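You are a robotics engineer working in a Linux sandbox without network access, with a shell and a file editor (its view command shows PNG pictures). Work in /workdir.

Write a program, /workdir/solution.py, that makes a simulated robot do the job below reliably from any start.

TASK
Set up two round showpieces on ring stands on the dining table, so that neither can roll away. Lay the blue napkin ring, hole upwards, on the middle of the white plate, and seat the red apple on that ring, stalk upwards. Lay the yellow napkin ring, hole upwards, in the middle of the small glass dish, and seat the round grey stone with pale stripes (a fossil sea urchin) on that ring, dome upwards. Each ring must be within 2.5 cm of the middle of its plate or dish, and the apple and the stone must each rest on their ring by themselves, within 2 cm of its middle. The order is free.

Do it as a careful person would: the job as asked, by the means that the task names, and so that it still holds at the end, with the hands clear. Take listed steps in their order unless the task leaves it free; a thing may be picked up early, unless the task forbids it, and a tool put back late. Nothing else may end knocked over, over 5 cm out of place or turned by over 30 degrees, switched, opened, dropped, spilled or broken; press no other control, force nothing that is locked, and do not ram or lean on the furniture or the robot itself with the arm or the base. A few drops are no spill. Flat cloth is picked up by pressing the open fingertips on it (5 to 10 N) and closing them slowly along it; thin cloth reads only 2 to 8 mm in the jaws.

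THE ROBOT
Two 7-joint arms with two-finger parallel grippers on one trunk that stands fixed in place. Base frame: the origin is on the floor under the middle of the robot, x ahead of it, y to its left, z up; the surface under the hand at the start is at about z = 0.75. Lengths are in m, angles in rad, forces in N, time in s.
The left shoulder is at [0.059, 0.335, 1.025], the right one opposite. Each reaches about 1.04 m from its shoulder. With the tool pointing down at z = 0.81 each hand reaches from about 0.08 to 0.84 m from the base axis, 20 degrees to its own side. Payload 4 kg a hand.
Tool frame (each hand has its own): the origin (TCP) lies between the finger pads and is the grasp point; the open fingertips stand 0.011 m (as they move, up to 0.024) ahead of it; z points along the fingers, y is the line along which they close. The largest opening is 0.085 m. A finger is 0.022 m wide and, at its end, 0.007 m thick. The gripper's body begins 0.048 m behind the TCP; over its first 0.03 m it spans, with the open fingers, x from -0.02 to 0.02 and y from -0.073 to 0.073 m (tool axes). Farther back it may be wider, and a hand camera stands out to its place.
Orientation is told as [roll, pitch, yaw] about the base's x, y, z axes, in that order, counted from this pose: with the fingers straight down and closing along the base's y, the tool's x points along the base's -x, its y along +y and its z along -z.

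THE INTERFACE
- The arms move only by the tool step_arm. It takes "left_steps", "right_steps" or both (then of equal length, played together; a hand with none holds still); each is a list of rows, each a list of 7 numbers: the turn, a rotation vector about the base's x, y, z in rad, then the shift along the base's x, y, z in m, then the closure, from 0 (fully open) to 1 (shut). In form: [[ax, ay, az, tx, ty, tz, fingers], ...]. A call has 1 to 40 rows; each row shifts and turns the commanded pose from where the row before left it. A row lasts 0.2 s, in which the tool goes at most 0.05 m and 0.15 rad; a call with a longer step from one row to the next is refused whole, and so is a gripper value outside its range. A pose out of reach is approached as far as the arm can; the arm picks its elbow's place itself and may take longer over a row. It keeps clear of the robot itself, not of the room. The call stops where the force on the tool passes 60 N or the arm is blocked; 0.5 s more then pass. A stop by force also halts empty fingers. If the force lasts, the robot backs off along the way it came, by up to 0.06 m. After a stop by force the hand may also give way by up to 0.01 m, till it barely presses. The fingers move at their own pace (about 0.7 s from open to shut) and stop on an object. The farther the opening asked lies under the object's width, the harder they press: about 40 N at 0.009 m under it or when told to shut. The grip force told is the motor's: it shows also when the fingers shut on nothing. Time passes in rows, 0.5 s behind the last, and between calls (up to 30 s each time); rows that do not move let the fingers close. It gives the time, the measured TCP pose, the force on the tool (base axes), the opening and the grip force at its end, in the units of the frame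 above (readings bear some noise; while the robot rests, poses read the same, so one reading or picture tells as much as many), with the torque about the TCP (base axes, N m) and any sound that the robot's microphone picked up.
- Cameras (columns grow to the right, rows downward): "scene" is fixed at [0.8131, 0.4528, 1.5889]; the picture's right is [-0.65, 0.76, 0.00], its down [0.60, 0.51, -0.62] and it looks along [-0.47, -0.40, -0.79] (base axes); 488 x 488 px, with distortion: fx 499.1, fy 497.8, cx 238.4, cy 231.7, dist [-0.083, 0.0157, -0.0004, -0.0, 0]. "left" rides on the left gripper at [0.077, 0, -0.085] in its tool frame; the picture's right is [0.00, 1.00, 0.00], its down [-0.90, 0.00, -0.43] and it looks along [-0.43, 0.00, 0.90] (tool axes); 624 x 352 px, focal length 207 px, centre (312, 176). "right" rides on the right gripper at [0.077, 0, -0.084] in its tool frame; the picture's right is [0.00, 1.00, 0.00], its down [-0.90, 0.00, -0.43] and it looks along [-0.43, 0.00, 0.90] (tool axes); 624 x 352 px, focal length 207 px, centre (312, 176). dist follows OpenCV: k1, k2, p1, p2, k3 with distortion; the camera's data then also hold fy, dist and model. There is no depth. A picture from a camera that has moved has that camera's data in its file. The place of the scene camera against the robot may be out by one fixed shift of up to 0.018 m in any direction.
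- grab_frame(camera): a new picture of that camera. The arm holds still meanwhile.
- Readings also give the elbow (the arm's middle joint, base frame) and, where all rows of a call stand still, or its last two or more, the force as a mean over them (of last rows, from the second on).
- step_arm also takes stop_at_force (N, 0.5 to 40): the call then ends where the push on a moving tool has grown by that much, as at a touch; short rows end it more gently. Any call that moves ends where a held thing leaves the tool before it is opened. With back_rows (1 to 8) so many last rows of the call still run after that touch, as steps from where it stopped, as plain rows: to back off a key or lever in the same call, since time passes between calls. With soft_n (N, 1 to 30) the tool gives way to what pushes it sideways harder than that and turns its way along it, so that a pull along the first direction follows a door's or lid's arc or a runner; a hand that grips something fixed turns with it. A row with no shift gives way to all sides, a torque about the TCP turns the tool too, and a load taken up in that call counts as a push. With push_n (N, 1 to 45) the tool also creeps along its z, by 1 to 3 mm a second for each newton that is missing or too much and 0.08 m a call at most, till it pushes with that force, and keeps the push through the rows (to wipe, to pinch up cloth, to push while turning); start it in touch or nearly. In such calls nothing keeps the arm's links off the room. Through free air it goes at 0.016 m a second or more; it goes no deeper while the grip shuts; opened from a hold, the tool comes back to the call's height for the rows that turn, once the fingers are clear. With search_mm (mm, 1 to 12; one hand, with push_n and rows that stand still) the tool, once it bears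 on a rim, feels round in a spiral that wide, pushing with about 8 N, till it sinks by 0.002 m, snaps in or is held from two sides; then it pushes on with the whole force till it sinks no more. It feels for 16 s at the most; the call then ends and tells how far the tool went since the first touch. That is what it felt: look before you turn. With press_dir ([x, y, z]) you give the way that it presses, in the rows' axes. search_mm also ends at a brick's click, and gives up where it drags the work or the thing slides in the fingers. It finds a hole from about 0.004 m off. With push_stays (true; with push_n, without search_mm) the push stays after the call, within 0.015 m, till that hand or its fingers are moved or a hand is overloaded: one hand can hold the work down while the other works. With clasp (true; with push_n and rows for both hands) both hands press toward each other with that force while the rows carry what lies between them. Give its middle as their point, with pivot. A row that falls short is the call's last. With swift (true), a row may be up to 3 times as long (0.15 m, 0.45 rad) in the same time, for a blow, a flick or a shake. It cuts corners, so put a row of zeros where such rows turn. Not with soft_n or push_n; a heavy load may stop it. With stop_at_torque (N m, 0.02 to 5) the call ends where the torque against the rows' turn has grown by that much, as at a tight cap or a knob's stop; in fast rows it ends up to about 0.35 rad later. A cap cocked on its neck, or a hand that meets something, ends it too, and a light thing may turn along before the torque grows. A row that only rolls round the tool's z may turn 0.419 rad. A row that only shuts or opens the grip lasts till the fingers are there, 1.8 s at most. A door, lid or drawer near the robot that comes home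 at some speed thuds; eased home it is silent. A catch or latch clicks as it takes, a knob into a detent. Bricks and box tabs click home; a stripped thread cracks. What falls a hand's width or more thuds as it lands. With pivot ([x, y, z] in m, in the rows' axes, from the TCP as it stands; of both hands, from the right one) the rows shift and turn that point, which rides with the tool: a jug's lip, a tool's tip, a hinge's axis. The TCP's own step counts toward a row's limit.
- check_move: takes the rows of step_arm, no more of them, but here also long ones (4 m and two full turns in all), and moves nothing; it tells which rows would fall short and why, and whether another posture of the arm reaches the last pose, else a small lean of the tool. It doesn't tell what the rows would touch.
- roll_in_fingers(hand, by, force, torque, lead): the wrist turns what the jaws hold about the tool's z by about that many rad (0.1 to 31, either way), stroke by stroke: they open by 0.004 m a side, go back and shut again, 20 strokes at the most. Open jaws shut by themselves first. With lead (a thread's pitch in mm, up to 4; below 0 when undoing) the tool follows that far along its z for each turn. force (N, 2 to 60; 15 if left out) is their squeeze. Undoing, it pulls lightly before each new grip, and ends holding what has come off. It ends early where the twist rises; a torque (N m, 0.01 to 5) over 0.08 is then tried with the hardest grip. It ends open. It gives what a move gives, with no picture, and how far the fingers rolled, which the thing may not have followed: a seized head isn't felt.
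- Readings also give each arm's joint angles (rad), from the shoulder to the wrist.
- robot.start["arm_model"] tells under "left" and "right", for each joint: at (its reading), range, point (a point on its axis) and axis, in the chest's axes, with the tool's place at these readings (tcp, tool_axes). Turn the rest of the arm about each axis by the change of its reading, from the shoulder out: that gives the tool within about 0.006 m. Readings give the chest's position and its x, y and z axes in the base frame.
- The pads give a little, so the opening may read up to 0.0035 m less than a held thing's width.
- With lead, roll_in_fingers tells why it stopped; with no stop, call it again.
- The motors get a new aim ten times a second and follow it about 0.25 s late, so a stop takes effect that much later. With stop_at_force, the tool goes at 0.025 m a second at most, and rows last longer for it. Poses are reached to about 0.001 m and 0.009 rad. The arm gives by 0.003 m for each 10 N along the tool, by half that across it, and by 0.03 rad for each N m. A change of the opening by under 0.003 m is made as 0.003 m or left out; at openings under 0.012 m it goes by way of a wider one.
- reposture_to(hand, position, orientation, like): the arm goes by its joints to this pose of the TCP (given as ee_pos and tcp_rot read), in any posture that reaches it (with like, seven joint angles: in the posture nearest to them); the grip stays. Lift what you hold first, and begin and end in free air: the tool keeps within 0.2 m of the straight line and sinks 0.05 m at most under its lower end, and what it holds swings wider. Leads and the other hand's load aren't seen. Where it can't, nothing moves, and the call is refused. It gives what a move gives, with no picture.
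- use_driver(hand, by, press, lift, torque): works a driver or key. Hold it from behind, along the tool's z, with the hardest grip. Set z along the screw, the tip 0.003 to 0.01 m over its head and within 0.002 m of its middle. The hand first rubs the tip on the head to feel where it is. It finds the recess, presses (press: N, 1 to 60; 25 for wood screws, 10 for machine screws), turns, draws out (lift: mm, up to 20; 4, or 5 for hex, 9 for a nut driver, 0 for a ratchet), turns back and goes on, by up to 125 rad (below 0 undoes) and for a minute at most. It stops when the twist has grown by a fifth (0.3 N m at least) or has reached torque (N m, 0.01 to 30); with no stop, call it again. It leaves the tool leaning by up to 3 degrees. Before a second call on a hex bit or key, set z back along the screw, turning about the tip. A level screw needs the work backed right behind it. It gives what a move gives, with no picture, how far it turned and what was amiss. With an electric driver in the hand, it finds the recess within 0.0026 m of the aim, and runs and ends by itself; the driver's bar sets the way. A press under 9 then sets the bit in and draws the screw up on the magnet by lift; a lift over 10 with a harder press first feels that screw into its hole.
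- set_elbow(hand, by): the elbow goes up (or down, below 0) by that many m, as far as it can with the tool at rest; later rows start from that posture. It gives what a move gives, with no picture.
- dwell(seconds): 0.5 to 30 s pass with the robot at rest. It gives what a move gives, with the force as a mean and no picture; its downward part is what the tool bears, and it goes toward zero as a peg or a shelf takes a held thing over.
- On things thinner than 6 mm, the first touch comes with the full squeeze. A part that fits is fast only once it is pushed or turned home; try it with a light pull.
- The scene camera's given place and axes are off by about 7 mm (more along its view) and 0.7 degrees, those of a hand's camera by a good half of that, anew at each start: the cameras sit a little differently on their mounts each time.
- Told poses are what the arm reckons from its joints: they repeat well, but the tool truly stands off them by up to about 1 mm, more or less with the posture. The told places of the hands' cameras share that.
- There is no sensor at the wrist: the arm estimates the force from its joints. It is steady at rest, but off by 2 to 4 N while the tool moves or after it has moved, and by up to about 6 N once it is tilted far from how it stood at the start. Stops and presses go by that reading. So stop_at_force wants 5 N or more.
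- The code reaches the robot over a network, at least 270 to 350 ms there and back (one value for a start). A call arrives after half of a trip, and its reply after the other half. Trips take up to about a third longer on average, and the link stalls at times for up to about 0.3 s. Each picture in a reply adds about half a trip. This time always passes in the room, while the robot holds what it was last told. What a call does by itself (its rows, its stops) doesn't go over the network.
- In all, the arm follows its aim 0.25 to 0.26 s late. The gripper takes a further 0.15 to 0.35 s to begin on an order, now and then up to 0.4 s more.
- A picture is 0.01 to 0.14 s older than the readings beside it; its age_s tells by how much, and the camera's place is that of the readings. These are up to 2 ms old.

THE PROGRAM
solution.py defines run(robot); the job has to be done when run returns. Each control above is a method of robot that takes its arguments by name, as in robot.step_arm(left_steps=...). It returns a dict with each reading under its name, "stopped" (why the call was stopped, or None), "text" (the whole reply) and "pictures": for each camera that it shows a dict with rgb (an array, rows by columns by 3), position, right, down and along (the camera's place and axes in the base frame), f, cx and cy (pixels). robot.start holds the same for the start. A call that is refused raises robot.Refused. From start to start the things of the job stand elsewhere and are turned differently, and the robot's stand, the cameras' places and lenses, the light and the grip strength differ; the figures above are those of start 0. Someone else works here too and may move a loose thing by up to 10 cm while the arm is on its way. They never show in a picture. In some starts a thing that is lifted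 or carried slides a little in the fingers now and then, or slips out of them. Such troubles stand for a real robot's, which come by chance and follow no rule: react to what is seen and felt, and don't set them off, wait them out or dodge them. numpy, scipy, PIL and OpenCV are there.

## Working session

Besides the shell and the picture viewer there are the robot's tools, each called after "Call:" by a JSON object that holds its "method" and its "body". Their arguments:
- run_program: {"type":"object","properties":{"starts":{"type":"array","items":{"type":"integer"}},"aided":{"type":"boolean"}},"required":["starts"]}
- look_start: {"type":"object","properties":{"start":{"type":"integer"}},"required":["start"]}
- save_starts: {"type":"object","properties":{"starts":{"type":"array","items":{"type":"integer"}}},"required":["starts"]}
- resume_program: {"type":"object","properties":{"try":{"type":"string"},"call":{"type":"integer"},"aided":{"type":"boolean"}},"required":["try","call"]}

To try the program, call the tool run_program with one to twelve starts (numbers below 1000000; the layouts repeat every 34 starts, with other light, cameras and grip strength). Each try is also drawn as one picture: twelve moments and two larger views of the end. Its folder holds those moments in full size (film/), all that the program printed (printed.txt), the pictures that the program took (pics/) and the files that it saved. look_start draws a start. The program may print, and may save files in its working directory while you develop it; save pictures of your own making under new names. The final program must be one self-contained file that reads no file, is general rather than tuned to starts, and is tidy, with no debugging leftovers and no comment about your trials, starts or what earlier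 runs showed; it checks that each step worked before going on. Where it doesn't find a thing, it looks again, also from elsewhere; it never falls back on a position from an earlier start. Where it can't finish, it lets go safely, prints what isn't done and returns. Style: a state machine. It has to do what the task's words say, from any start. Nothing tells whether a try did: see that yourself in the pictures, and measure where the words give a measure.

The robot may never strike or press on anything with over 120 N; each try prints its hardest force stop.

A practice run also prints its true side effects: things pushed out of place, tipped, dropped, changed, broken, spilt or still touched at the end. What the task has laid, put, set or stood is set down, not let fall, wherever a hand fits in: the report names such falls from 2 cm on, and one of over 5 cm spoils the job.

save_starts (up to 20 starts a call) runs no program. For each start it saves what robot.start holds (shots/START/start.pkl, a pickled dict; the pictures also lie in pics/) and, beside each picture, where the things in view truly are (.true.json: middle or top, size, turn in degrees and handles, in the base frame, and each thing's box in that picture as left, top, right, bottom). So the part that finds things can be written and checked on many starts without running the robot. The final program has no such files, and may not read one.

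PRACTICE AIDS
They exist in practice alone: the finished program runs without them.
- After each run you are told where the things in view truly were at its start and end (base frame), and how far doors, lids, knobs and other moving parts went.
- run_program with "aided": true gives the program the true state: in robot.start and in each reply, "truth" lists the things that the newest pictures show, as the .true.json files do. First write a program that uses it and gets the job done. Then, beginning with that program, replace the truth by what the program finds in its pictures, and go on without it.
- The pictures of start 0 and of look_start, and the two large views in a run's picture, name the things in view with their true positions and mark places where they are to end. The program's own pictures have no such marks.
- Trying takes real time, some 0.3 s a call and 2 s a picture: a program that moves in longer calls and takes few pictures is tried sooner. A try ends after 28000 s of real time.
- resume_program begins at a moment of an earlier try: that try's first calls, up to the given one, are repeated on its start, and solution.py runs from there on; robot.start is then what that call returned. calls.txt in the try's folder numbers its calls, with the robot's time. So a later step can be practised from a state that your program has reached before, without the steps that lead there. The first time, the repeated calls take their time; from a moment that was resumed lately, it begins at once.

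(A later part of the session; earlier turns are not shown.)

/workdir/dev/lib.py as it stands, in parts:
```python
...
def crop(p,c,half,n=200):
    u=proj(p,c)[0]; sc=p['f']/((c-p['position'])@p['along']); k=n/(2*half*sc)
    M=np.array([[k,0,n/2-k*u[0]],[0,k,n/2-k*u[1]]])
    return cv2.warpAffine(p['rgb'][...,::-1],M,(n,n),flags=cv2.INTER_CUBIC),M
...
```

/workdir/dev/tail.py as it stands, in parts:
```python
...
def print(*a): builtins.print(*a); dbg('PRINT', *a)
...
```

Call:
{"method": "run_program", "body": {"starts": [30,31,32,33,140,148,159,165,180,189,219,245]}}

```text
start 30: the program ran to its end; ended at 153 s after 90 calls; force stops 0; side effects: none; picture: runs/030_start30/film.png
truly, at the start (base frame, m): napkin ring middle [0.813, -0.247, 0.763], turned 135.0 degrees; table plate top [0.612, -0.039, 0.755], turned 135.0 degrees; apple middle [0.643, 0.191, 0.787], turned 135.0 degrees; napkin ring middle [0.387, 0.091, 0.763], turned -126.0 degrees; table dish top [0.643, 0.191, 0.754], turned 135.0 degrees; fossil sea urchin middle [0.771, 0.106, 0.763], turned 135.0 degrees; glass dish middle [0.643, 0.191, 0.766], turned 135.0 degrees; dinner plate middle [0.612, -0.039, 0.761], turned 135.0 degrees
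truly, at the end (base frame, m): napkin ring middle [0.612, -0.038, 0.768], turned 156.0 degrees; table plate top [0.612, -0.039, 0.755], turned 135.0 degrees; apple middle [0.612, -0.037, 0.814], turned 43.0 degrees; napkin ring middle [0.644, 0.189, 0.767], turned -104.0 degrees; table dish top [0.644, 0.191, 0.754], turned 135.0 degrees; fossil sea urchin middle [0.645, 0.189, 0.793], turned 139.0 degrees; glass dish middle [0.644, 0.191, 0.766], turned 135.0 degrees; dinner plate middle [0.612, -0.039, 0.761], turned 135.0 degrees; chequered mug middle [0.802, -0.086, 0.8], turned -25.0 degrees
Done: the blue ring stands on the plate.
Done: the apple stands on the blue ring.
Done: the yellow ring stands on the dish.
Done: the stone stands on the yellow ring.

start 31: the program ran to its end; ended at 203 s after 114 calls; force stops 0; side effects: none; picture: runs/030_start31/film.png
truly, at the start (base frame, m): napkin ring middle [0.45, -0.25, 0.763], turned 90.0 degrees; table plate top [0.455, 0.04, 0.755], turned 90.0 degrees; apple middle [0.64, 0.18, 0.787], turned 90.0 degrees; napkin ring middle [0.462, 0.337, 0.763], turned 161.0 degrees; table dish top [0.64, 0.18, 0.754], turned 90.0 degrees; fossil sea urchin middle [0.67, 0.03, 0.763], turned 90.0 degrees; glass dish middle [0.64, 0.18, 0.766], turned 90.0 degrees; chequered mug middle [0.556, -0.127, 0.8], turned -70.0 degrees; dinner plate middle [0.455, 0.04, 0.761], turned 90.0 degrees; napkin ring middle [0.6, -0.3, 0.763], turned 90.0 degrees
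truly, at the end (base frame, m): napkin ring middle [0.456, 0.04, 0.768], turned 111.0 degrees; table plate top [0.455, 0.04, 0.755], turned 90.0 degrees; apple middle [0.457, 0.039, 0.814], turned 105.0 degrees; napkin ring middle [0.641, 0.179, 0.767], turned 141.0 degrees; table dish top [0.64, 0.18, 0.754], turned 90.0 degrees; fossil sea urchin middle [0.64, 0.179, 0.793], turned 102.0 degrees; dinner plate middle [0.455, 0.04, 0.761], turned 90.0 degrees; chequered mug middle [0.556, -0.127, 0.8], turned -70.0 degrees; napkin ring middle [0.6, -0.3, 0.763], turned 90.0 degrees; dining chair middle [0.442, -0.03, 0.404], turned 92.0 degrees; glass dish middle [0.64, 0.18, 0.766], turned 90.0 degrees
Done: the blue ring stands on the plate.
Done: the apple stands on the blue ring.
Done: the yellow ring stands on the dish.
Done: the stone stands on the yellow ring.

start 32: the program ran to its end; ended at 167 s after 98 calls; force stops 0; side effects: none; picture: runs/030_start32/film.png
truly, at the start (base frame, m): napkin ring middle [0.45, -0.3, 0.763], turned 90.0 degrees; table plate top [0.455, -0.01, 0.755], turned 90.0 degrees; apple middle [0.64, 0.13, 0.787], turned 90.0 degrees; napkin ring middle [0.536, 0.315, 0.763], turned -16.0 degrees; table dish top [0.64, 0.13, 0.754], turned 90.0 degrees; fossil sea urchin middle [0.67, -0.02, 0.763], turned 90.0 degrees; chequered mug middle [0.556, -0.177, 0.8], turned -70.0 degrees; glass dish middle [0.64, 0.13, 0.766], turned 90.0 degrees; dinner plate middle [0.455, -0.01, 0.761], turned 90.0 degrees; napkin ring middle [0.6, -0.35, 0.763], turned 90.0 degrees
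truly, at the end (base frame, m): napkin ring middle [0.457, -0.012, 0.768], turned 137.0 degrees; table plate top [0.455, -0.01, 0.755], turned 90.0 degrees; apple middle [0.458, -0.013, 0.814], turned 105.0 degrees; napkin ring middle [0.641, 0.13, 0.767], turned -42.0 degrees; table dish top [0.64, 0.13, 0.754], turned 90.0 degrees; fossil sea urchin middle [0.642, 0.132, 0.793], turned 100.0 degrees; chequered mug middle [0.556, -0.177, 0.8], turned -70.0 degrees; napkin ring middle [0.6, -0.35, 0.763], turned 90.0 degrees; glass dish middle [0.64, 0.13, 0.766], turned 90.0 degrees; dinner plate middle [0.455, -0.01, 0.761], turned 90.0 degrees
Done: the blue ring stands on the plate.
Done: the apple stands on the blue ring.
Done: the yellow ring stands on the dish.
Done: the stone stands on the yellow ring.

start 33: the program ran to its end; ended at 155 s after 90 calls; force stops 0; side effects: none; picture: runs/030_start33/film.png
truly, at the start (base frame, m): napkin ring middle [0.5, -0.35, 0.763], turned 90.0 degrees; table plate top [0.505, -0.06, 0.755], turned 90.0 degrees; apple middle [0.69, 0.08, 0.787], turned 90.0 degrees; napkin ring middle [0.474, 0.165, 0.763], turned -153.0 degrees; table dish top [0.69, 0.08, 0.754], turned 90.0 degrees; fossil sea urchin middle [0.72, -0.07, 0.763], turned 90.0 degrees; glass dish middle [0.69, 0.08, 0.766], turned 90.0 degrees; dinner plate middle [0.505, -0.06, 0.761], turned 90.0 degrees; chequered mug middle [0.606, -0.227, 0.8], turned -70.0 degrees; napkin ring middle [0.65, -0.4, 0.763], turned 90.0 degrees
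truly, at the end (base frame, m): napkin ring middle [0.505, -0.06, 0.768], turned 124.0 degrees; table plate top [0.505, -0.06, 0.755], turned 90.0 degrees; apple middle [0.508, -0.058, 0.814], turned 95.0 degrees; napkin ring middle [0.691, 0.08, 0.767], turned -154.0 degrees; table dish top [0.69, 0.08, 0.754], turned 90.0 degrees; fossil sea urchin middle [0.691, 0.081, 0.793], turned 99.0 degrees; chequered mug middle [0.606, -0.227, 0.8], turned -70.0 degrees; napkin ring middle [0.65, -0.4, 0.763], turned 90.0 degrees; dinner plate middle [0.505, -0.06, 0.761], turned 90.0 degrees; glass dish middle [0.69, 0.08, 0.766], turned 90.0 degrees
Done: the blue ring stands on the plate.
Done: the apple stands on the blue ring.
Done: the yellow ring stands on the dish.
Done: the stone stands on the yellow ring.

start 140: the program ran to its end; ended at 239 s after 151 calls; force stops 0; side effects: none; picture: runs/030_start140/film.png
truly, at the start (base frame, m): napkin ring middle [0.45, -0.3, 0.763], turned 90.0 degrees; table plate top [0.455, -0.01, 0.755], turned 90.0 degrees; apple middle [0.64, 0.13, 0.787], turned 90.0 degrees; napkin ring middle [0.571, 0.271, 0.763], turned 18.0 degrees; table dish top [0.64, 0.13, 0.754], turned 90.0 degrees; fossil sea urchin middle [0.67, -0.02, 0.763], turned 90.0 degrees; chequered mug middle [0.556, -0.177, 0.8], turned -70.0 degrees; dinner plate middle [0.455, -0.01, 0.761], turned 90.0 degrees; napkin ring middle [0.6, -0.35, 0.763], turned 90.0 degrees; glass dish middle [0.64, 0.13, 0.766], turned 90.0 degrees
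truly, at the end (base frame, m): napkin ring middle [0.455, -0.01, 0.768], turned 117.0 degrees; table plate top [0.455, -0.01, 0.755], turned 90.0 degrees; apple middle [0.453, -0.01, 0.814], turned 92.0 degrees; napkin ring middle [0.641, 0.129, 0.767], turned 63.0 degrees; table dish top [0.64, 0.129, 0.754], turned 90.0 degrees; fossil sea urchin middle [0.642, 0.128, 0.793], turned 53.0 degrees; chequered mug middle [0.556, -0.177, 0.8], turned -70.0 degrees; napkin ring middle [0.6, -0.35, 0.763], turned 90.0 degrees; glass dish middle [0.64, 0.129, 0.766], turned 90.0 degrees; dinner plate middle [0.455, -0.01, 0.761], turned 90.0 degrees
SET_DOWN: nothing is left between the fingers
CARRY: nothing is left between the fingers
CARRY: nothing is left between the fingers
Done: the blue ring stands on the plate.
Done: the apple stands on the blue ring.
Done: the yellow ring stands on the dish.
Done: the stone stands on the yellow ring.

start 148: the program ran to its end; ended at 153 s after 90 calls; force stops 0; side effects: none; picture: runs/030_start148/film.png
truly, at the start (base frame, m): napkin ring middle [0.6, -0.35, 0.763], turned 90.0 degrees; table plate top [0.605, -0.06, 0.755], turned 90.0 degrees; apple middle [0.79, 0.08, 0.787], turned 90.0 degrees; napkin ring middle [0.613, 0.306, 0.763], turned 83.0 degrees; table dish top [0.79, 0.08, 0.754], turned 90.0 degrees; fossil sea urchin middle [0.82, -0.07, 0.763], turned 90.0 degrees; chequered mug middle [0.706, -0.227, 0.8], turned -70.0 degrees; dinner plate middle [0.605, -0.06, 0.761], turned 90.0 degrees; napkin ring middle [0.75, -0.4, 0.763], turned 90.0 degrees
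truly, at the end (base frame, m): napkin ring middle [0.604, -0.059, 0.768], turned 119.0 degrees; table plate top [0.605, -0.06, 0.755], turned 90.0 degrees; apple middle [0.605, -0.058, 0.814], turned 73.0 degrees; napkin ring middle [0.791, 0.079, 0.767], turned 66.0 degrees; table dish top [0.79, 0.08, 0.754], turned 90.0 degrees; fossil sea urchin middle [0.791, 0.079, 0.793], turned 99.0 degrees; chequered mug middle [0.706, -0.227, 0.8], turned -70.0 degrees; dinner plate middle [0.605, -0.06, 0.761], turned 90.0 degrees; napkin ring middle [0.75, -0.4, 0.763], turned 90.0 degrees; glass dish middle [0.79, 0.08, 0.766], turned 90.0 degrees
Done: the blue ring stands on the plate.
Done: the apple stands on the blue ring.
Done: the yellow ring stands on the dish.
Done: the stone stands on the yellow ring.

start 159: the program ran to its end; ended at 160 s after 90 calls; force stops 0; side effects: none; picture: runs/030_start159/film.png
truly, at the start (base frame, m): napkin ring middle [0.45, -0.25, 0.763], turned 90.0 degrees; table plate top [0.455, 0.04, 0.755], turned 90.0 degrees; apple middle [0.64, 0.18, 0.787], turned 90.0 degrees; napkin ring middle [0.485, 0.381, 0.763], turned 86.0 degrees; table dish top [0.64, 0.18, 0.754], turned 90.0 degrees; fossil sea urchin middle [0.67, 0.03, 0.763], turned 90.0 degrees; chequered mug middle [0.556, -0.127, 0.8], turned -70.0 degrees; dinner plate middle [0.455, 0.04, 0.761], turned 90.0 degrees; glass dish middle [0.64, 0.18, 0.766], turned 90.0 degrees; napkin ring middle [0.6, -0.3, 0.763], turned 90.0 degrees
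truly, at the end (base frame, m): napkin ring middle [0.456, 0.039, 0.768], turned 119.0 degrees; table plate top [0.455, 0.04, 0.755], turned 90.0 degrees; apple middle [0.455, 0.038, 0.814], turned 92.0 degrees; napkin ring middle [0.64, 0.179, 0.767], turned 65.0 degrees; table dish top [0.64, 0.18, 0.754], turned 90.0 degrees; fossil sea urchin middle [0.643, 0.178, 0.793], turned 102.0 degrees; napkin ring middle [0.6, -0.3, 0.763], turned 90.0 degrees; chequered mug middle [0.556, -0.127, 0.8], turned -70.0 degrees; glass dish middle [0.64, 0.18, 0.766], turned 90.0 degrees; dinner plate middle [0.455, 0.04, 0.761], turned 90.0 degrees
Done: the blue ring stands on the plate.
Done: the apple stands on the blue ring.
Done: the yellow ring stands on the dish.
Done: the stone stands on the yellow ring.

start 165: the program ran to its end; ended at 162 s after 90 calls; force stops 0; side effects: none; picture: runs/030_start165/film.png
truly, at the start (base frame, m): napkin ring middle [0.45, -0.25, 0.763], turned 90.0 degrees; table plate top [0.455, 0.04, 0.755], turned 90.0 degrees; apple middle [0.64, 0.18, 0.787], turned 90.0 degrees; napkin ring middle [0.471, 0.333, 0.763], turned -150.0 degrees; table dish top [0.64, 0.18, 0.754], turned 90.0 degrees; fossil sea urchin middle [0.67, 0.03, 0.763], turned 90.0 degrees; chequered mug middle [0.556, -0.127, 0.8], turned -70.0 degrees; dinner plate middle [0.455, 0.04, 0.761], turned 90.0 degrees; napkin ring middle [0.6, -0.3, 0.763], turned 90.0 degrees; glass dish middle [0.64, 0.18, 0.766], turned 90.0 degrees
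truly, at the end (base frame, m): napkin ring middle [0.455, 0.04, 0.768], turned 120.0 degrees; table plate top [0.455, 0.04, 0.755], turned 90.0 degrees; apple middle [0.456, 0.04, 0.814], turned 92.0 degrees; napkin ring middle [0.641, 0.178, 0.767], turned -166.0 degrees; table dish top [0.64, 0.18, 0.754], turned 90.0 degrees; fossil sea urchin middle [0.64, 0.178, 0.793], turned 101.0 degrees; napkin ring middle [0.6, -0.3, 0.763], turned 90.0 degrees; chequered mug middle [0.556, -0.127, 0.8], turned -70.0 degrees; glass dish middle [0.64, 0.18, 0.766], turned 90.0 degrees; dinner plate middle [0.455, 0.04, 0.761], turned 90.0 degrees
Done: the blue ring stands on the plate.
Done: the apple stands on the blue ring.
Done: the yellow ring stands on the dish.
Done: the stone stands on the yellow ring.

start 180: the program ran to its end; ended at 162 s after 96 calls; force stops 0; side effects: none; picture: runs/030_start180/film.png
truly, at the start (base frame, m): napkin ring middle [0.45, -0.3, 0.763], turned 90.0 degrees; table plate top [0.455, -0.01, 0.755], turned 90.0 degrees; apple middle [0.64, 0.13, 0.787], turned 90.0 degrees; napkin ring middle [0.48, 0.314, 0.763], turned 3.0 degrees; table dish top [0.64, 0.13, 0.754], turned 90.0 degrees; fossil sea urchin middle [0.67, -0.02, 0.763], turned 90.0 degrees; chequered mug middle [0.556, -0.177, 0.8], turned -70.0 degrees; napkin ring middle [0.6, -0.35, 0.763], turned 90.0 degrees; dinner plate middle [0.455, -0.01, 0.761], turned 90.0 degrees; glass dish middle [0.64, 0.13, 0.766], turned 90.0 degrees
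truly, at the end (base frame, m): napkin ring middle [0.455, -0.009, 0.768], turned 106.0 degrees; table plate top [0.455, -0.01, 0.755], turned 90.0 degrees; apple middle [0.453, -0.008, 0.814], turned 105.0 degrees; napkin ring middle [0.64, 0.131, 0.767], turned 3.0 degrees; table dish top [0.64, 0.13, 0.754], turned 90.0 degrees; fossil sea urchin middle [0.64, 0.131, 0.793], turned 100.0 degrees; chequered mug middle [0.556, -0.177, 0.8], turned -70.0 degrees; napkin ring middle [0.6, -0.35, 0.763], turned 90.0 degrees; glass dish middle [0.64, 0.13, 0.766], turned 90.0 degrees; dinner plate middle [0.455, -0.01, 0.761], turned 90.0 degrees
Done: the blue ring stands on the plate.
Done: the apple stands on the blue ring.
Done: the yellow ring stands on the dish.
Done: the stone stands on the yellow ring.

start 189: the program ran to its end; ended at 178 s after 110 calls; force stops 0; side effects: none; picture: runs/030_start189/film.png
truly, at the start (base frame, m): napkin ring middle [0.45, -0.25, 0.763], turned 90.0 degrees; table plate top [0.455, 0.04, 0.755], turned 90.0 degrees; apple middle [0.64, 0.18, 0.787], turned 90.0 degrees; napkin ring middle [0.531, 0.352, 0.763], turned 148.0 degrees; table dish top [0.64, 0.18, 0.754], turned 90.0 degrees; fossil sea urchin middle [0.67, 0.03, 0.763], turned 90.0 degrees; chequered mug middle [0.556, -0.127, 0.8], turned -70.0 degrees; napkin ring middle [0.6, -0.3, 0.763], turned 90.0 degrees; glass dish middle [0.64, 0.18, 0.766], turned 90.0 degrees; dinner plate middle [0.455, 0.04, 0.761], turned 90.0 degrees
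truly, at the end (base frame, m): napkin ring middle [0.456, 0.041, 0.768], turned 124.0 degrees; table plate top [0.455, 0.04, 0.755], turned 90.0 degrees; apple middle [0.453, 0.043, 0.814], turned 103.0 degrees; napkin ring middle [0.641, 0.18, 0.767], turned 131.0 degrees; table dish top [0.64, 0.18, 0.754], turned 90.0 degrees; fossil sea urchin middle [0.641, 0.18, 0.793], turned 102.0 degrees; dinner plate middle [0.455, 0.04, 0.761], turned 90.0 degrees; chequered mug middle [0.556, -0.127, 0.8], turned -70.0 degrees; napkin ring middle [0.6, -0.3, 0.763], turned 90.0 degrees; dining chair middle [0.442, -0.03, 0.404], turned 92.0 degrees; glass dish middle [0.64, 0.18, 0.766], turned 90.0 degrees
Done: the blue ring stands on the plate.
Done: the apple stands on the blue ring.
Done: the yellow ring stands on the dish.
Done: the stone stands on the yellow ring.

start 219: the program ran to its end; ended at 150 s after 90 calls; force stops 0; side effects: none; picture: runs/030_start219/film.png
truly, at the start (base frame, m): napkin ring middle [0.45, -0.3, 0.763], turned 90.0 degrees; table plate top [0.455, -0.01, 0.755], turned 90.0 degrees; apple middle [0.64, 0.13, 0.787], turned 90.0 degrees; napkin ring middle [0.502, 0.26, 0.763], turned -41.0 degrees; table dish top [0.64, 0.13, 0.754], turned 90.0 degrees; fossil sea urchin middle [0.67, -0.02, 0.763], turned 90.0 degrees; chequered mug middle [0.556, -0.177, 0.8], turned -70.0 degrees; dinner plate middle [0.455, -0.01, 0.761], turned 90.0 degrees; glass dish middle [0.64, 0.13, 0.766], turned 90.0 degrees; napkin ring middle [0.6, -0.35, 0.763], turned 90.0 degrees
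truly, at the end (base frame, m): napkin ring middle [0.455, -0.011, 0.768], turned 124.0 degrees; table plate top [0.455, -0.01, 0.755], turned 90.0 degrees; apple middle [0.455, -0.01, 0.814], turned 104.0 degrees; napkin ring middle [0.642, 0.13, 0.767], turned -50.0 degrees; table dish top [0.64, 0.13, 0.754], turned 90.0 degrees; fossil sea urchin middle [0.641, 0.131, 0.793], turned 101.0 degrees; chequered mug middle [0.556, -0.177, 0.8], turned -70.0 degrees; napkin ring middle [0.6, -0.35, 0.763], turned 90.0 degrees; glass dish middle [0.64, 0.13, 0.766], turned 90.0 degrees; dinner plate middle [0.455, -0.01, 0.761], turned 90.0 degrees
Done: the blue ring stands on the plate.
Done: the apple stands on the blue ring.
Done: the yellow ring stands on the dish.
Done: the stone stands on the yellow ring.

start 245: the program ran to its end; ended at 161 s after 96 calls; force stops 0; side effects: none; picture: runs/030_start245/film.png
truly, at the start (base frame, m): napkin ring middle [0.45, -0.3, 0.763], turned 90.0 degrees; table plate top [0.455, -0.01, 0.755], turned 90.0 degrees; apple middle [0.64, 0.13, 0.787], turned 90.0 degrees; napkin ring middle [0.543, 0.265, 0.763], turned -76.0 degrees; table dish top [0.64, 0.13, 0.754], turned 90.0 degrees; fossil sea urchin middle [0.67, -0.02, 0.763], turned 90.0 degrees; chequered mug middle [0.556, -0.177, 0.8], turned -70.0 degrees; dinner plate middle [0.455, -0.01, 0.761], turned 90.0 degrees; glass dish middle [0.64, 0.13, 0.766], turned 90.0 degrees; napkin ring middle [0.6, -0.35, 0.763], turned 90.0 degrees
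truly, at the end (base frame, m): napkin ring middle [0.455, -0.01, 0.768], turned 120.0 degrees; table plate top [0.455, -0.01, 0.755], turned 90.0 degrees; apple middle [0.456, -0.008, 0.814], turned 68.0 degrees; napkin ring middle [0.642, 0.13, 0.767], turned -87.0 degrees; table dish top [0.64, 0.13, 0.754], turned 90.0 degrees; fossil sea urchin middle [0.643, 0.131, 0.793], turned 101.0 degrees; chequered mug middle [0.556, -0.177, 0.8], turned -70.0 degrees; napkin ring middle [0.6, -0.35, 0.763], turned 90.0 degrees; glass dish middle [0.64, 0.13, 0.766], turned 90.0 degrees; dinner plate middle [0.455, -0.01, 0.761], turned 90.0 degrees
Done: the blue ring stands on the plate.
Done: the apple stands on the blue ring.
Done: the yellow ring stands on the dish.
Done: the stone stands on the yellow ring.
```

```bash
cd /workdir && md5sum solution.py && wc -l solution.py && ls runs | tail -20 && ls runs/030_start140 runs/030_start30
```

```text
19f7c7dd386564a09bbd96fe39559ece  solution.py
1349 solution.py
028_start29
028_start80
029_start54
029_start55
029_start56
029_start58
029_start59
029_start60
030_start140
030_start148
030_start159
030_start165
030_start180
030_start189
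030_start219
030_start245
030_start30
030_start31
030_start32
030_start33
runs/030_start140:
calls.txt
film
film.png
pics
printed.txt
solution.py

runs/030_start30:
calls.txt
film
film.png
pics
printed.txt
solution.py
```

View /workdir/runs/030_start140/film.png

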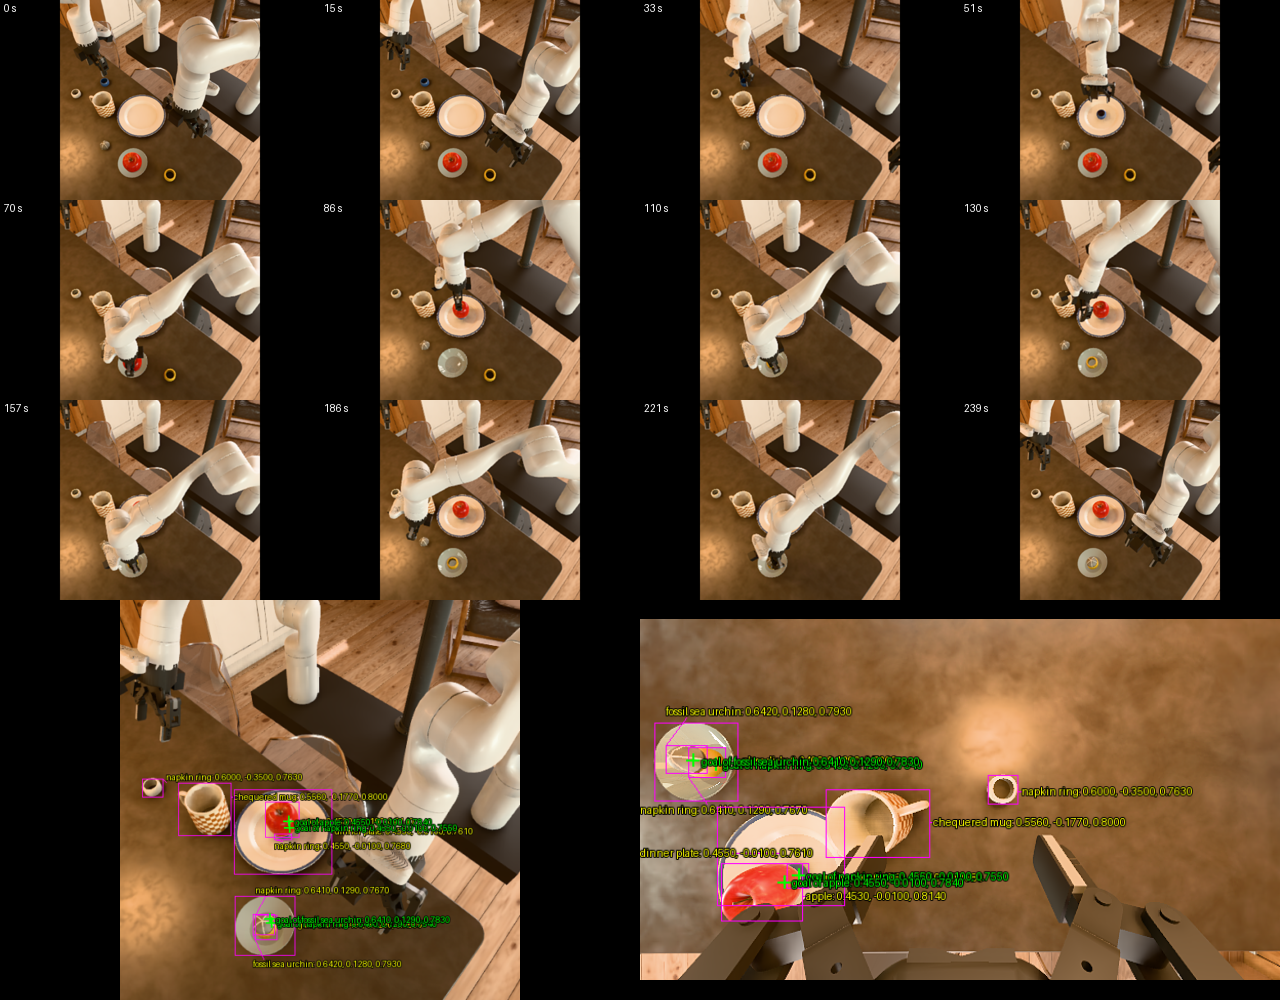

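View /workdir/runs/030_start30/film.png

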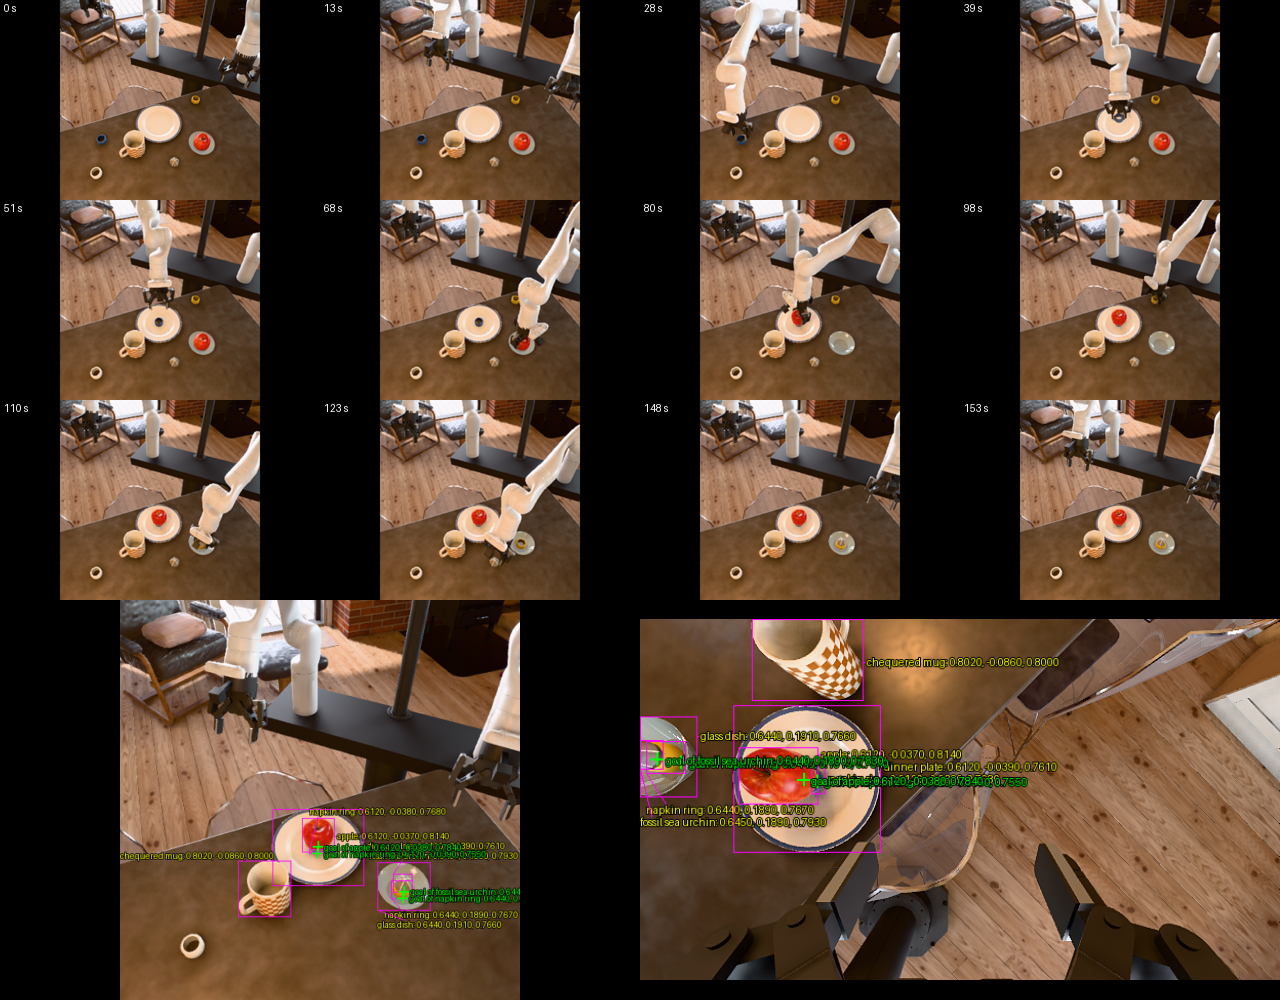

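```bash
cd /workdir && ls runs/030_start140/film runs/030_start140/pics | head -80; for d in runs/030_start*; do echo "== $d  $(md5sum < $d/solution.py)"; cat $d/printed.txt; done
```

```text
runs/030_start140/film:
00_0s.png
01_15s.png
02_33s.png
03_51s.png
04_70s.png
05_86s.png
06_110s.png
07_130s.png
08_157s.png
09_186s.png
10_221s.png
11_239s.png

runs/030_start140/pics:
000_left.json
000_left.png
000_right.json
000_right.png
000_scene.json
000_scene.png
005_left.json
005_left.png
006_right.json
006_right.png
007_left.json
007_left.png
008_right.json
008_right.png
009_scene.json
009_scene.png
014_right.json
014_right.png
017_right.json
017_right.png
019_right.json
019_right.png
021_right.json
021_right.png
026_right.json
026_right.png
030_right.json
030_right.png
035_right.json
035_right.png
040_left.json
040_left.png
043_left.json
043_left.png
045_left.json
045_left.png
048_left.json
048_left.png
052_left.json
052_left.png
056_left.json
056_left.png
061_left.json
061_left.png
064_left.json
064_left.png
067_left.json
067_left.png
070_left.json
070_left.png
072_left.json
072_left.png
076_left.json
076_left.png
083_left.json
083_left.png
086_left.json
086_left.png
090_left.json
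090_left.png
094_left.json
094_left.png
097_left.json
097_left.png
101_left.json
== runs/030_start140  19f7c7dd386564a09bbd96fe39559ece  -
SET_DOWN: nothing is left between the fingers
CARRY: nothing is left between the fingers
CARRY: nothing is left between the fingers
Done: the blue ring stands on the plate.
Done: the apple stands on the blue ring.
Done: the yellow ring stands on the dish.
Done: the stone stands on the yellow ring.
== runs/030_start148  19f7c7dd386564a09bbd96fe39559ece  -
Done: the blue ring stands on the plate.
Done: the apple stands on the blue ring.
Done: the yellow ring stands on the dish.
Done: the stone stands on the yellow ring.
== runs/030_start159  19f7c7dd386564a09bbd96fe39559ece  -
Done: the blue ring stands on the plate.
Done: the apple stands on the blue ring.
Done: the yellow ring stands on the dish.
Done: the stone stands on the yellow ring.
== runs/030_start165  19f7c7dd386564a09bbd96fe39559ece  -
Done: the blue ring stands on the plate.
Done: the apple stands on the blue ring.
Done: the yellow ring stands on the dish.
Done: the stone stands on the yellow ring.
== runs/030_start180  19f7c7dd386564a09bbd96fe39559ece  -
Done: the blue ring stands on the plate.
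Done: the apple stands on the blue ring.
Done: the yellow ring stands on the dish.
Done: the stone stands on the yellow ring.
== runs/030_start189  19f7c7dd386564a09bbd96fe39559ece  -
Done: the blue ring stands on the plate.
Done: the apple stands on the blue ring.
Done: the yellow ring stands on the dish.
Done: the stone stands on the yellow ring.
== runs/030_start219  19f7c7dd386564a09bbd96fe39559ece  -
Done: the blue ring stands on the plate.
Done: the apple stands on the blue ring.
Done: the yellow ring stands on the dish.
Done: the stone stands on the yellow ring.
== runs/030_start245  19f7c7dd386564a09bbd96fe39559ece  -
Done: the blue ring stands on the plate.
Done: the apple stands on the blue ring.
Done: the yellow ring stands on the dish.
Done: the stone stands on the yellow ring.
== runs/030_start30  19f7c7dd386564a09bbd96fe39559ece  -
Done: the blue ring stands on the plate.
Done: the apple stands on the blue ring.
Done: the yellow ring stands on the dish.
Done: the stone stands on the yellow ring.
== runs/030_start31  19f7c7dd386564a09bbd96fe39559ece  -
Done: the blue ring stands on the plate.
Done: the apple stands on the blue ring.
Done: the yellow ring stands on the dish.
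Done: the stone stands on the yellow ring.
== runs/030_start32  19f7c7dd386564a09bbd96fe39559ece  -
Done: the blue ring stands on the plate.
Done: the apple stands on the blue ring.
Done: the yellow ring stands on the dish.
Done: the stone stands on the yellow ring.
== runs/030_start33  19f7c7dd386564a09bbd96fe39559ece  -
Done: the blue ring stands on the plate.
Done: the apple stands on the blue ring.
Done: the yellow ring stands on the dish.
Done: the stone stands on the yellow ring.
```

```bash
cd /workdir && cat > /tmp/endcrops.py <<'EOF'
import glob, json, os, numpy as np, cv2
from PIL import Image, ImageDraw
tiles=[]
for d in sorted(glob.glob('runs/030_start*'), key=lambda s:int(s.split('start')[1])):
    f=sorted(glob.glob(d+'/film/*.png'))[-1]
    im=Image.open(f).convert('RGB')
    a=np.asarray(im).astype(int)
    r,g,b=a[...,0],a[...,1],a[...,2]
    m=((r>150)&(r>2.6*g)&(r>2.6*b)).astype(np.uint8)
    m[:int(a.shape[0]*0.3)]=0
    n,lab,st,cen=cv2.connectedComponentsWithStats(m)
    k=1+np.argmax(st[1:,4])
    cx,cy=cen[k]
    W=a.shape[1]
    h=int(W*0.33)
    box=(int(cx-h),int(cy-h*0.6),int(cx+h),int(cy+h*1.1))
    t=im.crop(box).resize((640,544),Image.LANCZOS)
    ImageDraw.Draw(t).text((5,5),os.path.basename(d),fill=(0,255,0))
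    tiles.append(t)
    print(d,im.size,f)
for j in range(2):
    S=Image.new('RGB',(640*3,544*2))
    for i,t in enumerate(tiles[j*6:j*6+6]):
        S.paste(t,(640*(i%3),544*(i//3)))
    S.save(f'/tmp/ends_{j}.png')
EOF
python3 /tmp/endcrops.py
```

```text
runs/030_start30 (640, 400) runs/030_start30/film/11_153s.png
runs/030_start31 (640, 400) runs/030_start31/film/11_203s.png
runs/030_start32 (640, 400) runs/030_start32/film/11_167s.png
runs/030_start33 (640, 400) runs/030_start33/film/11_155s.png
runs/030_start140 (640, 400) runs/030_start140/film/11_239s.png
runs/030_start148 (640, 400) runs/030_start148/film/11_153s.png
runs/030_start159 (640, 400) runs/030_start159/film/11_160s.png
runs/030_start165 (640, 400) runs/030_start165/film/11_162s.png
runs/030_start180 (640, 400) runs/030_start180/film/11_162s.png
runs/030_start189 (640, 400) runs/030_start189/film/11_178s.png
runs/030_start219 (640, 400) runs/030_start219/film/11_150s.png
runs/030_start245 (640, 400) runs/030_start245/film/11_161s.png
```

```bash
cd /workdir && for d in runs/030_start30 runs/030_start140 runs/030_start31; do echo == $d; ls $d/pics/*.png | tail -8; tail -14 $d/calls.txt | cut -c1-140; done
```

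```text
== runs/030_start30
runs/030_start30/pics/093_left.png
runs/030_start30/pics/095_left.png
runs/030_start30/pics/099_left.png
runs/030_start30/pics/103_left.png
runs/030_start30/pics/107_left.png
runs/030_start30/pics/111_left.png
runs/030_start30/pics/112_right.png
runs/030_start30/pics/113_scene.png
77 133.1 s step_arm
78 133.4 s grab_frame
79 135.1 s step_arm
80 138.7 s step_arm
81 139.1 s grab_frame
82 140.9 s step_arm
83 142.2 s step_arm
84 143.9 s step_arm
85 144.2 s grab_frame
86 148.3 s step_arm
87 151.0 s step_arm
88 151.3 s grab_frame
89 151.8 s grab_frame
90 152.3 s grab_frame
== runs/030_start140
runs/030_start140/pics/163_left.png
runs/030_start140/pics/165_left.png
runs/030_start140/pics/168_left.png
runs/030_start140/pics/172_left.png
runs/030_start140/pics/176_left.png
runs/030_start140/pics/180_left.png
runs/030_start140/pics/181_right.png
runs/030_start140/pics/182_scene.png
138 218.8 s step_arm
139 219.1 s grab_frame
140 220.6 s step_arm
141 224.4 s step_arm
142 224.7 s grab_frame
143 226.7 s step_arm
144 227.9 s step_arm
145 229.6 s step_arm
146 229.8 s grab_frame
147 234.6 s step_arm
148 237.2 s step_arm
149 237.5 s grab_frame
150 238.0 s grab_frame
151 238.5 s grab_frame
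== runs/030_start31
runs/030_start31/pics/117_left.png
runs/030_start31/pics/118_right.png
runs/030_start31/pics/120_scene.png
runs/030_start31/pics/125_left.png
runs/030_start31/pics/128_left.png
runs/030_start31/pics/131_left.png
runs/030_start31/pics/135_left.png
runs/030_start31/pics/141_left.png
101 174.3 s check_move
102 176.1 s step_arm
103 176.5 s grab_frame
104 177.0 s check_move
105 180.2 s step_arm
106 180.6 s grab_frame
107 181.1 s check_move
108 188.4 s step_arm
109 188.7 s grab_frame
110 191.9 s step_arm
111 197.4 s reposture_to
112 197.7 s check_move
113 201.9 s step_arm
114 202.3 s grab_frame
```

View /tmp/ends_0.png

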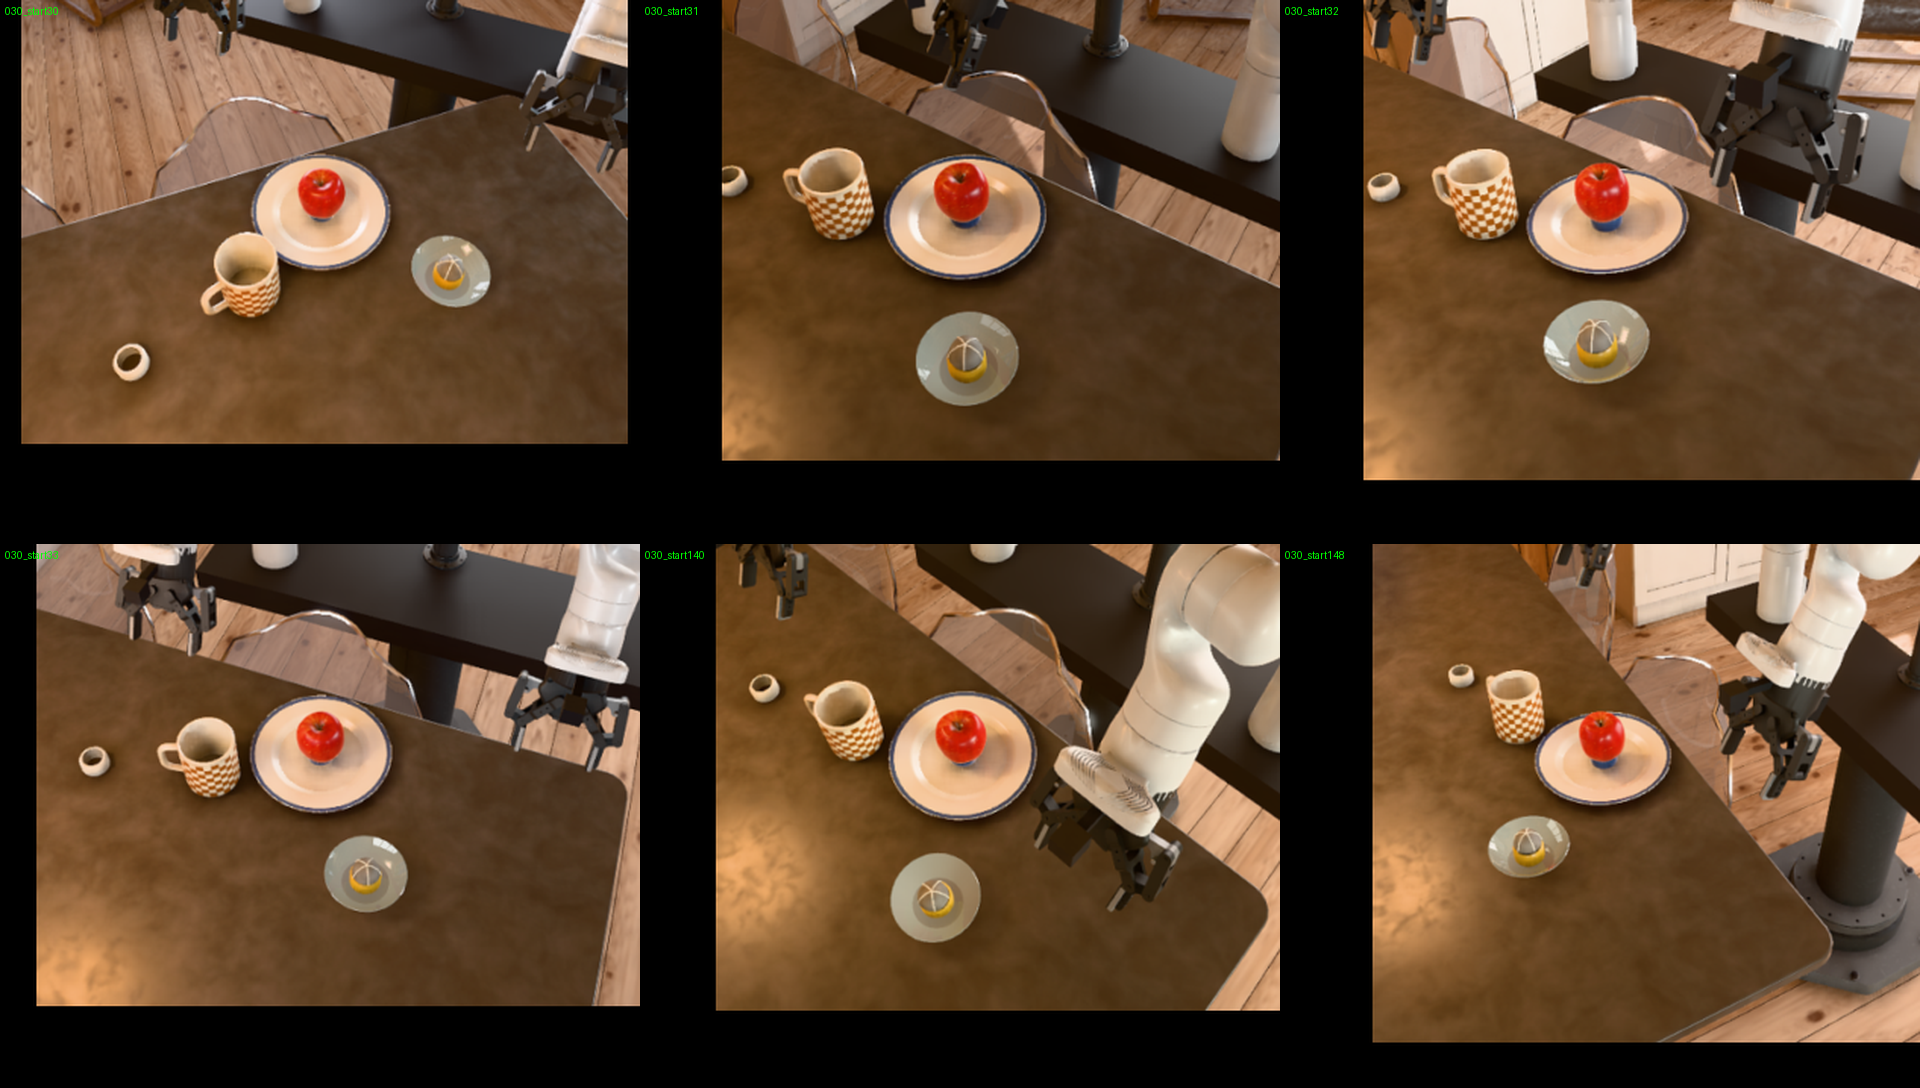

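View /tmp/ends_1.png

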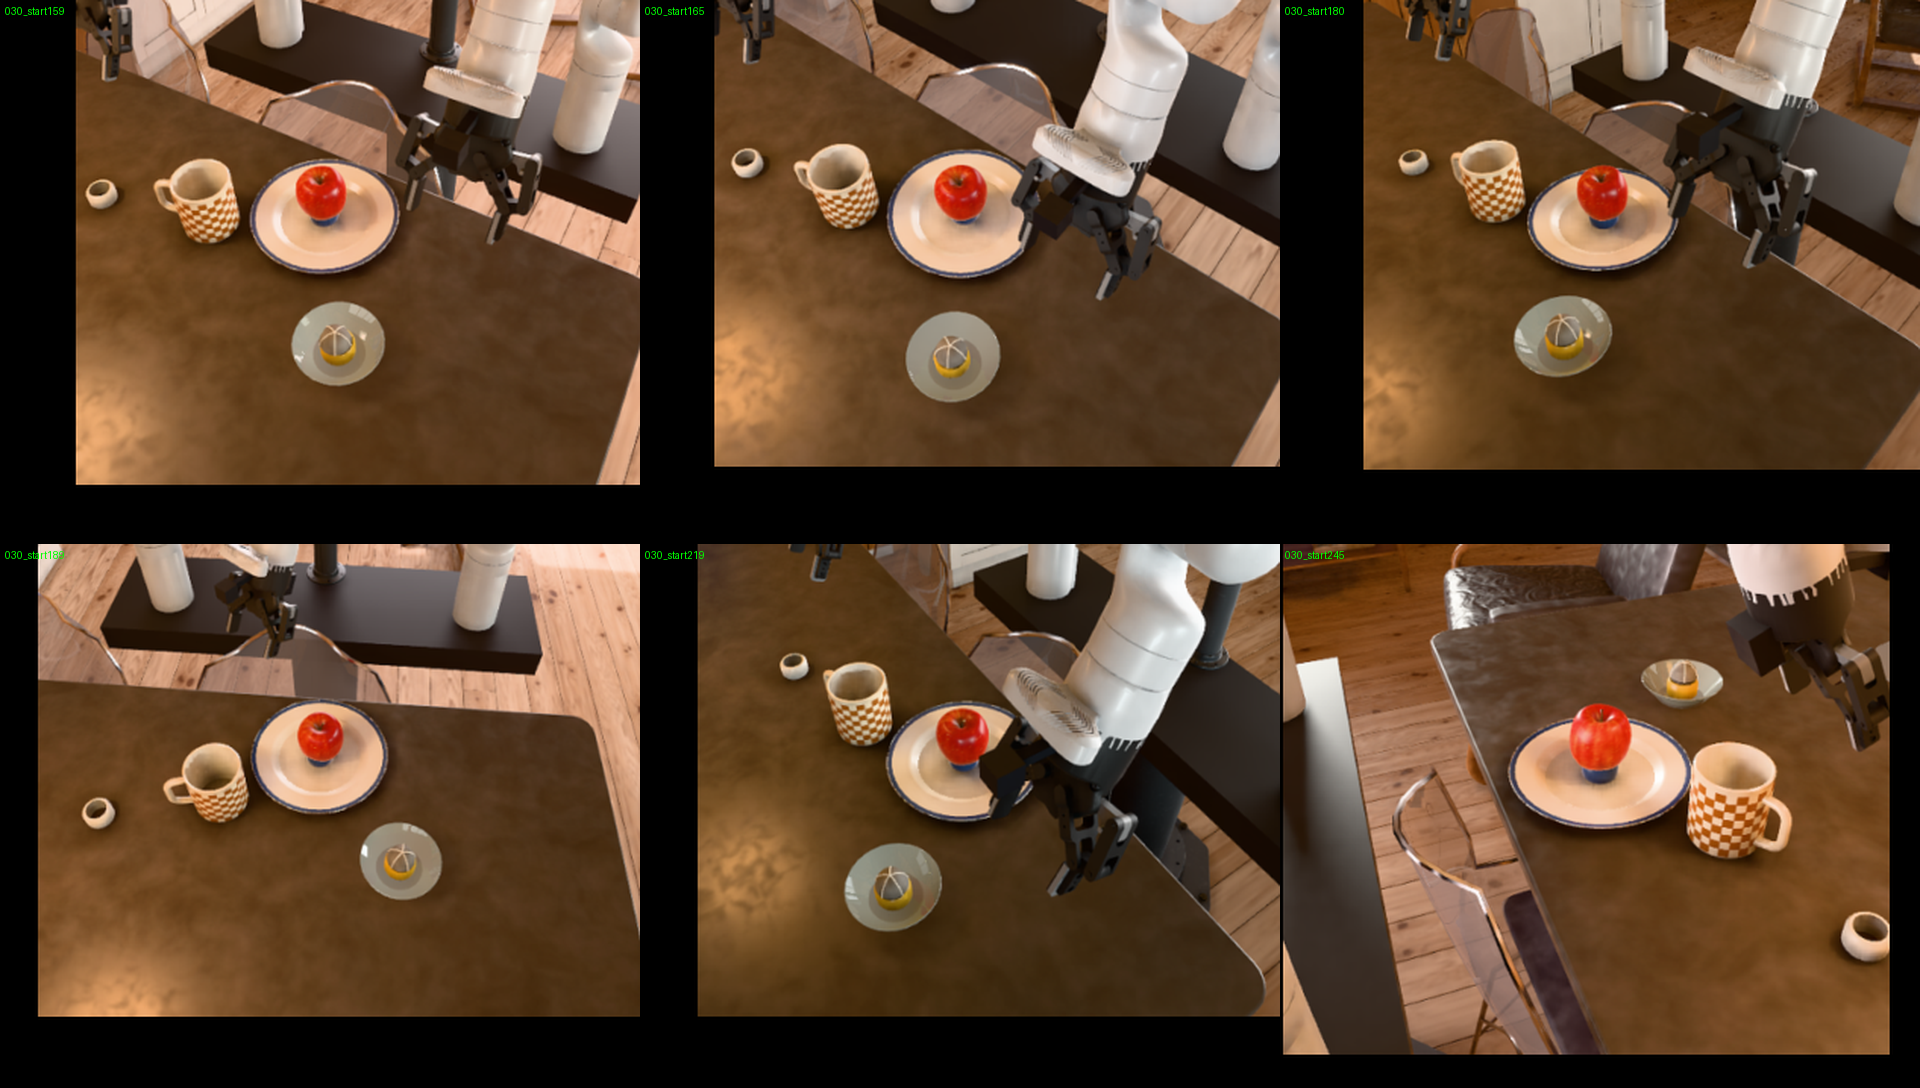

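```bash
cd /workdir && python3 - <<'EOF'
import glob,os
from PIL import Image, ImageDraw
fs=[f for f in sorted(glob.glob('runs/030_start140/pics/*_left.png')) if int(os.path.basename(f)[:3])>=76]
print(len(fs))
cols=6
w,h=312,176
S=Image.new('RGB',(w*cols,h*((len(fs)+cols-1)//cols)))
for i,f in enumerate(fs):
    t=Image.open(f).convert('RGB').resize((w,h),Image.LANCZOS)
    ImageDraw.Draw(t).text((4,4),os.path.basename(f),fill=(0,255,0))
    S.paste(t,(w*(i%cols),h*(i//cols)))
S.save('/tmp/s140.png')
EOF
```

```text
32
```

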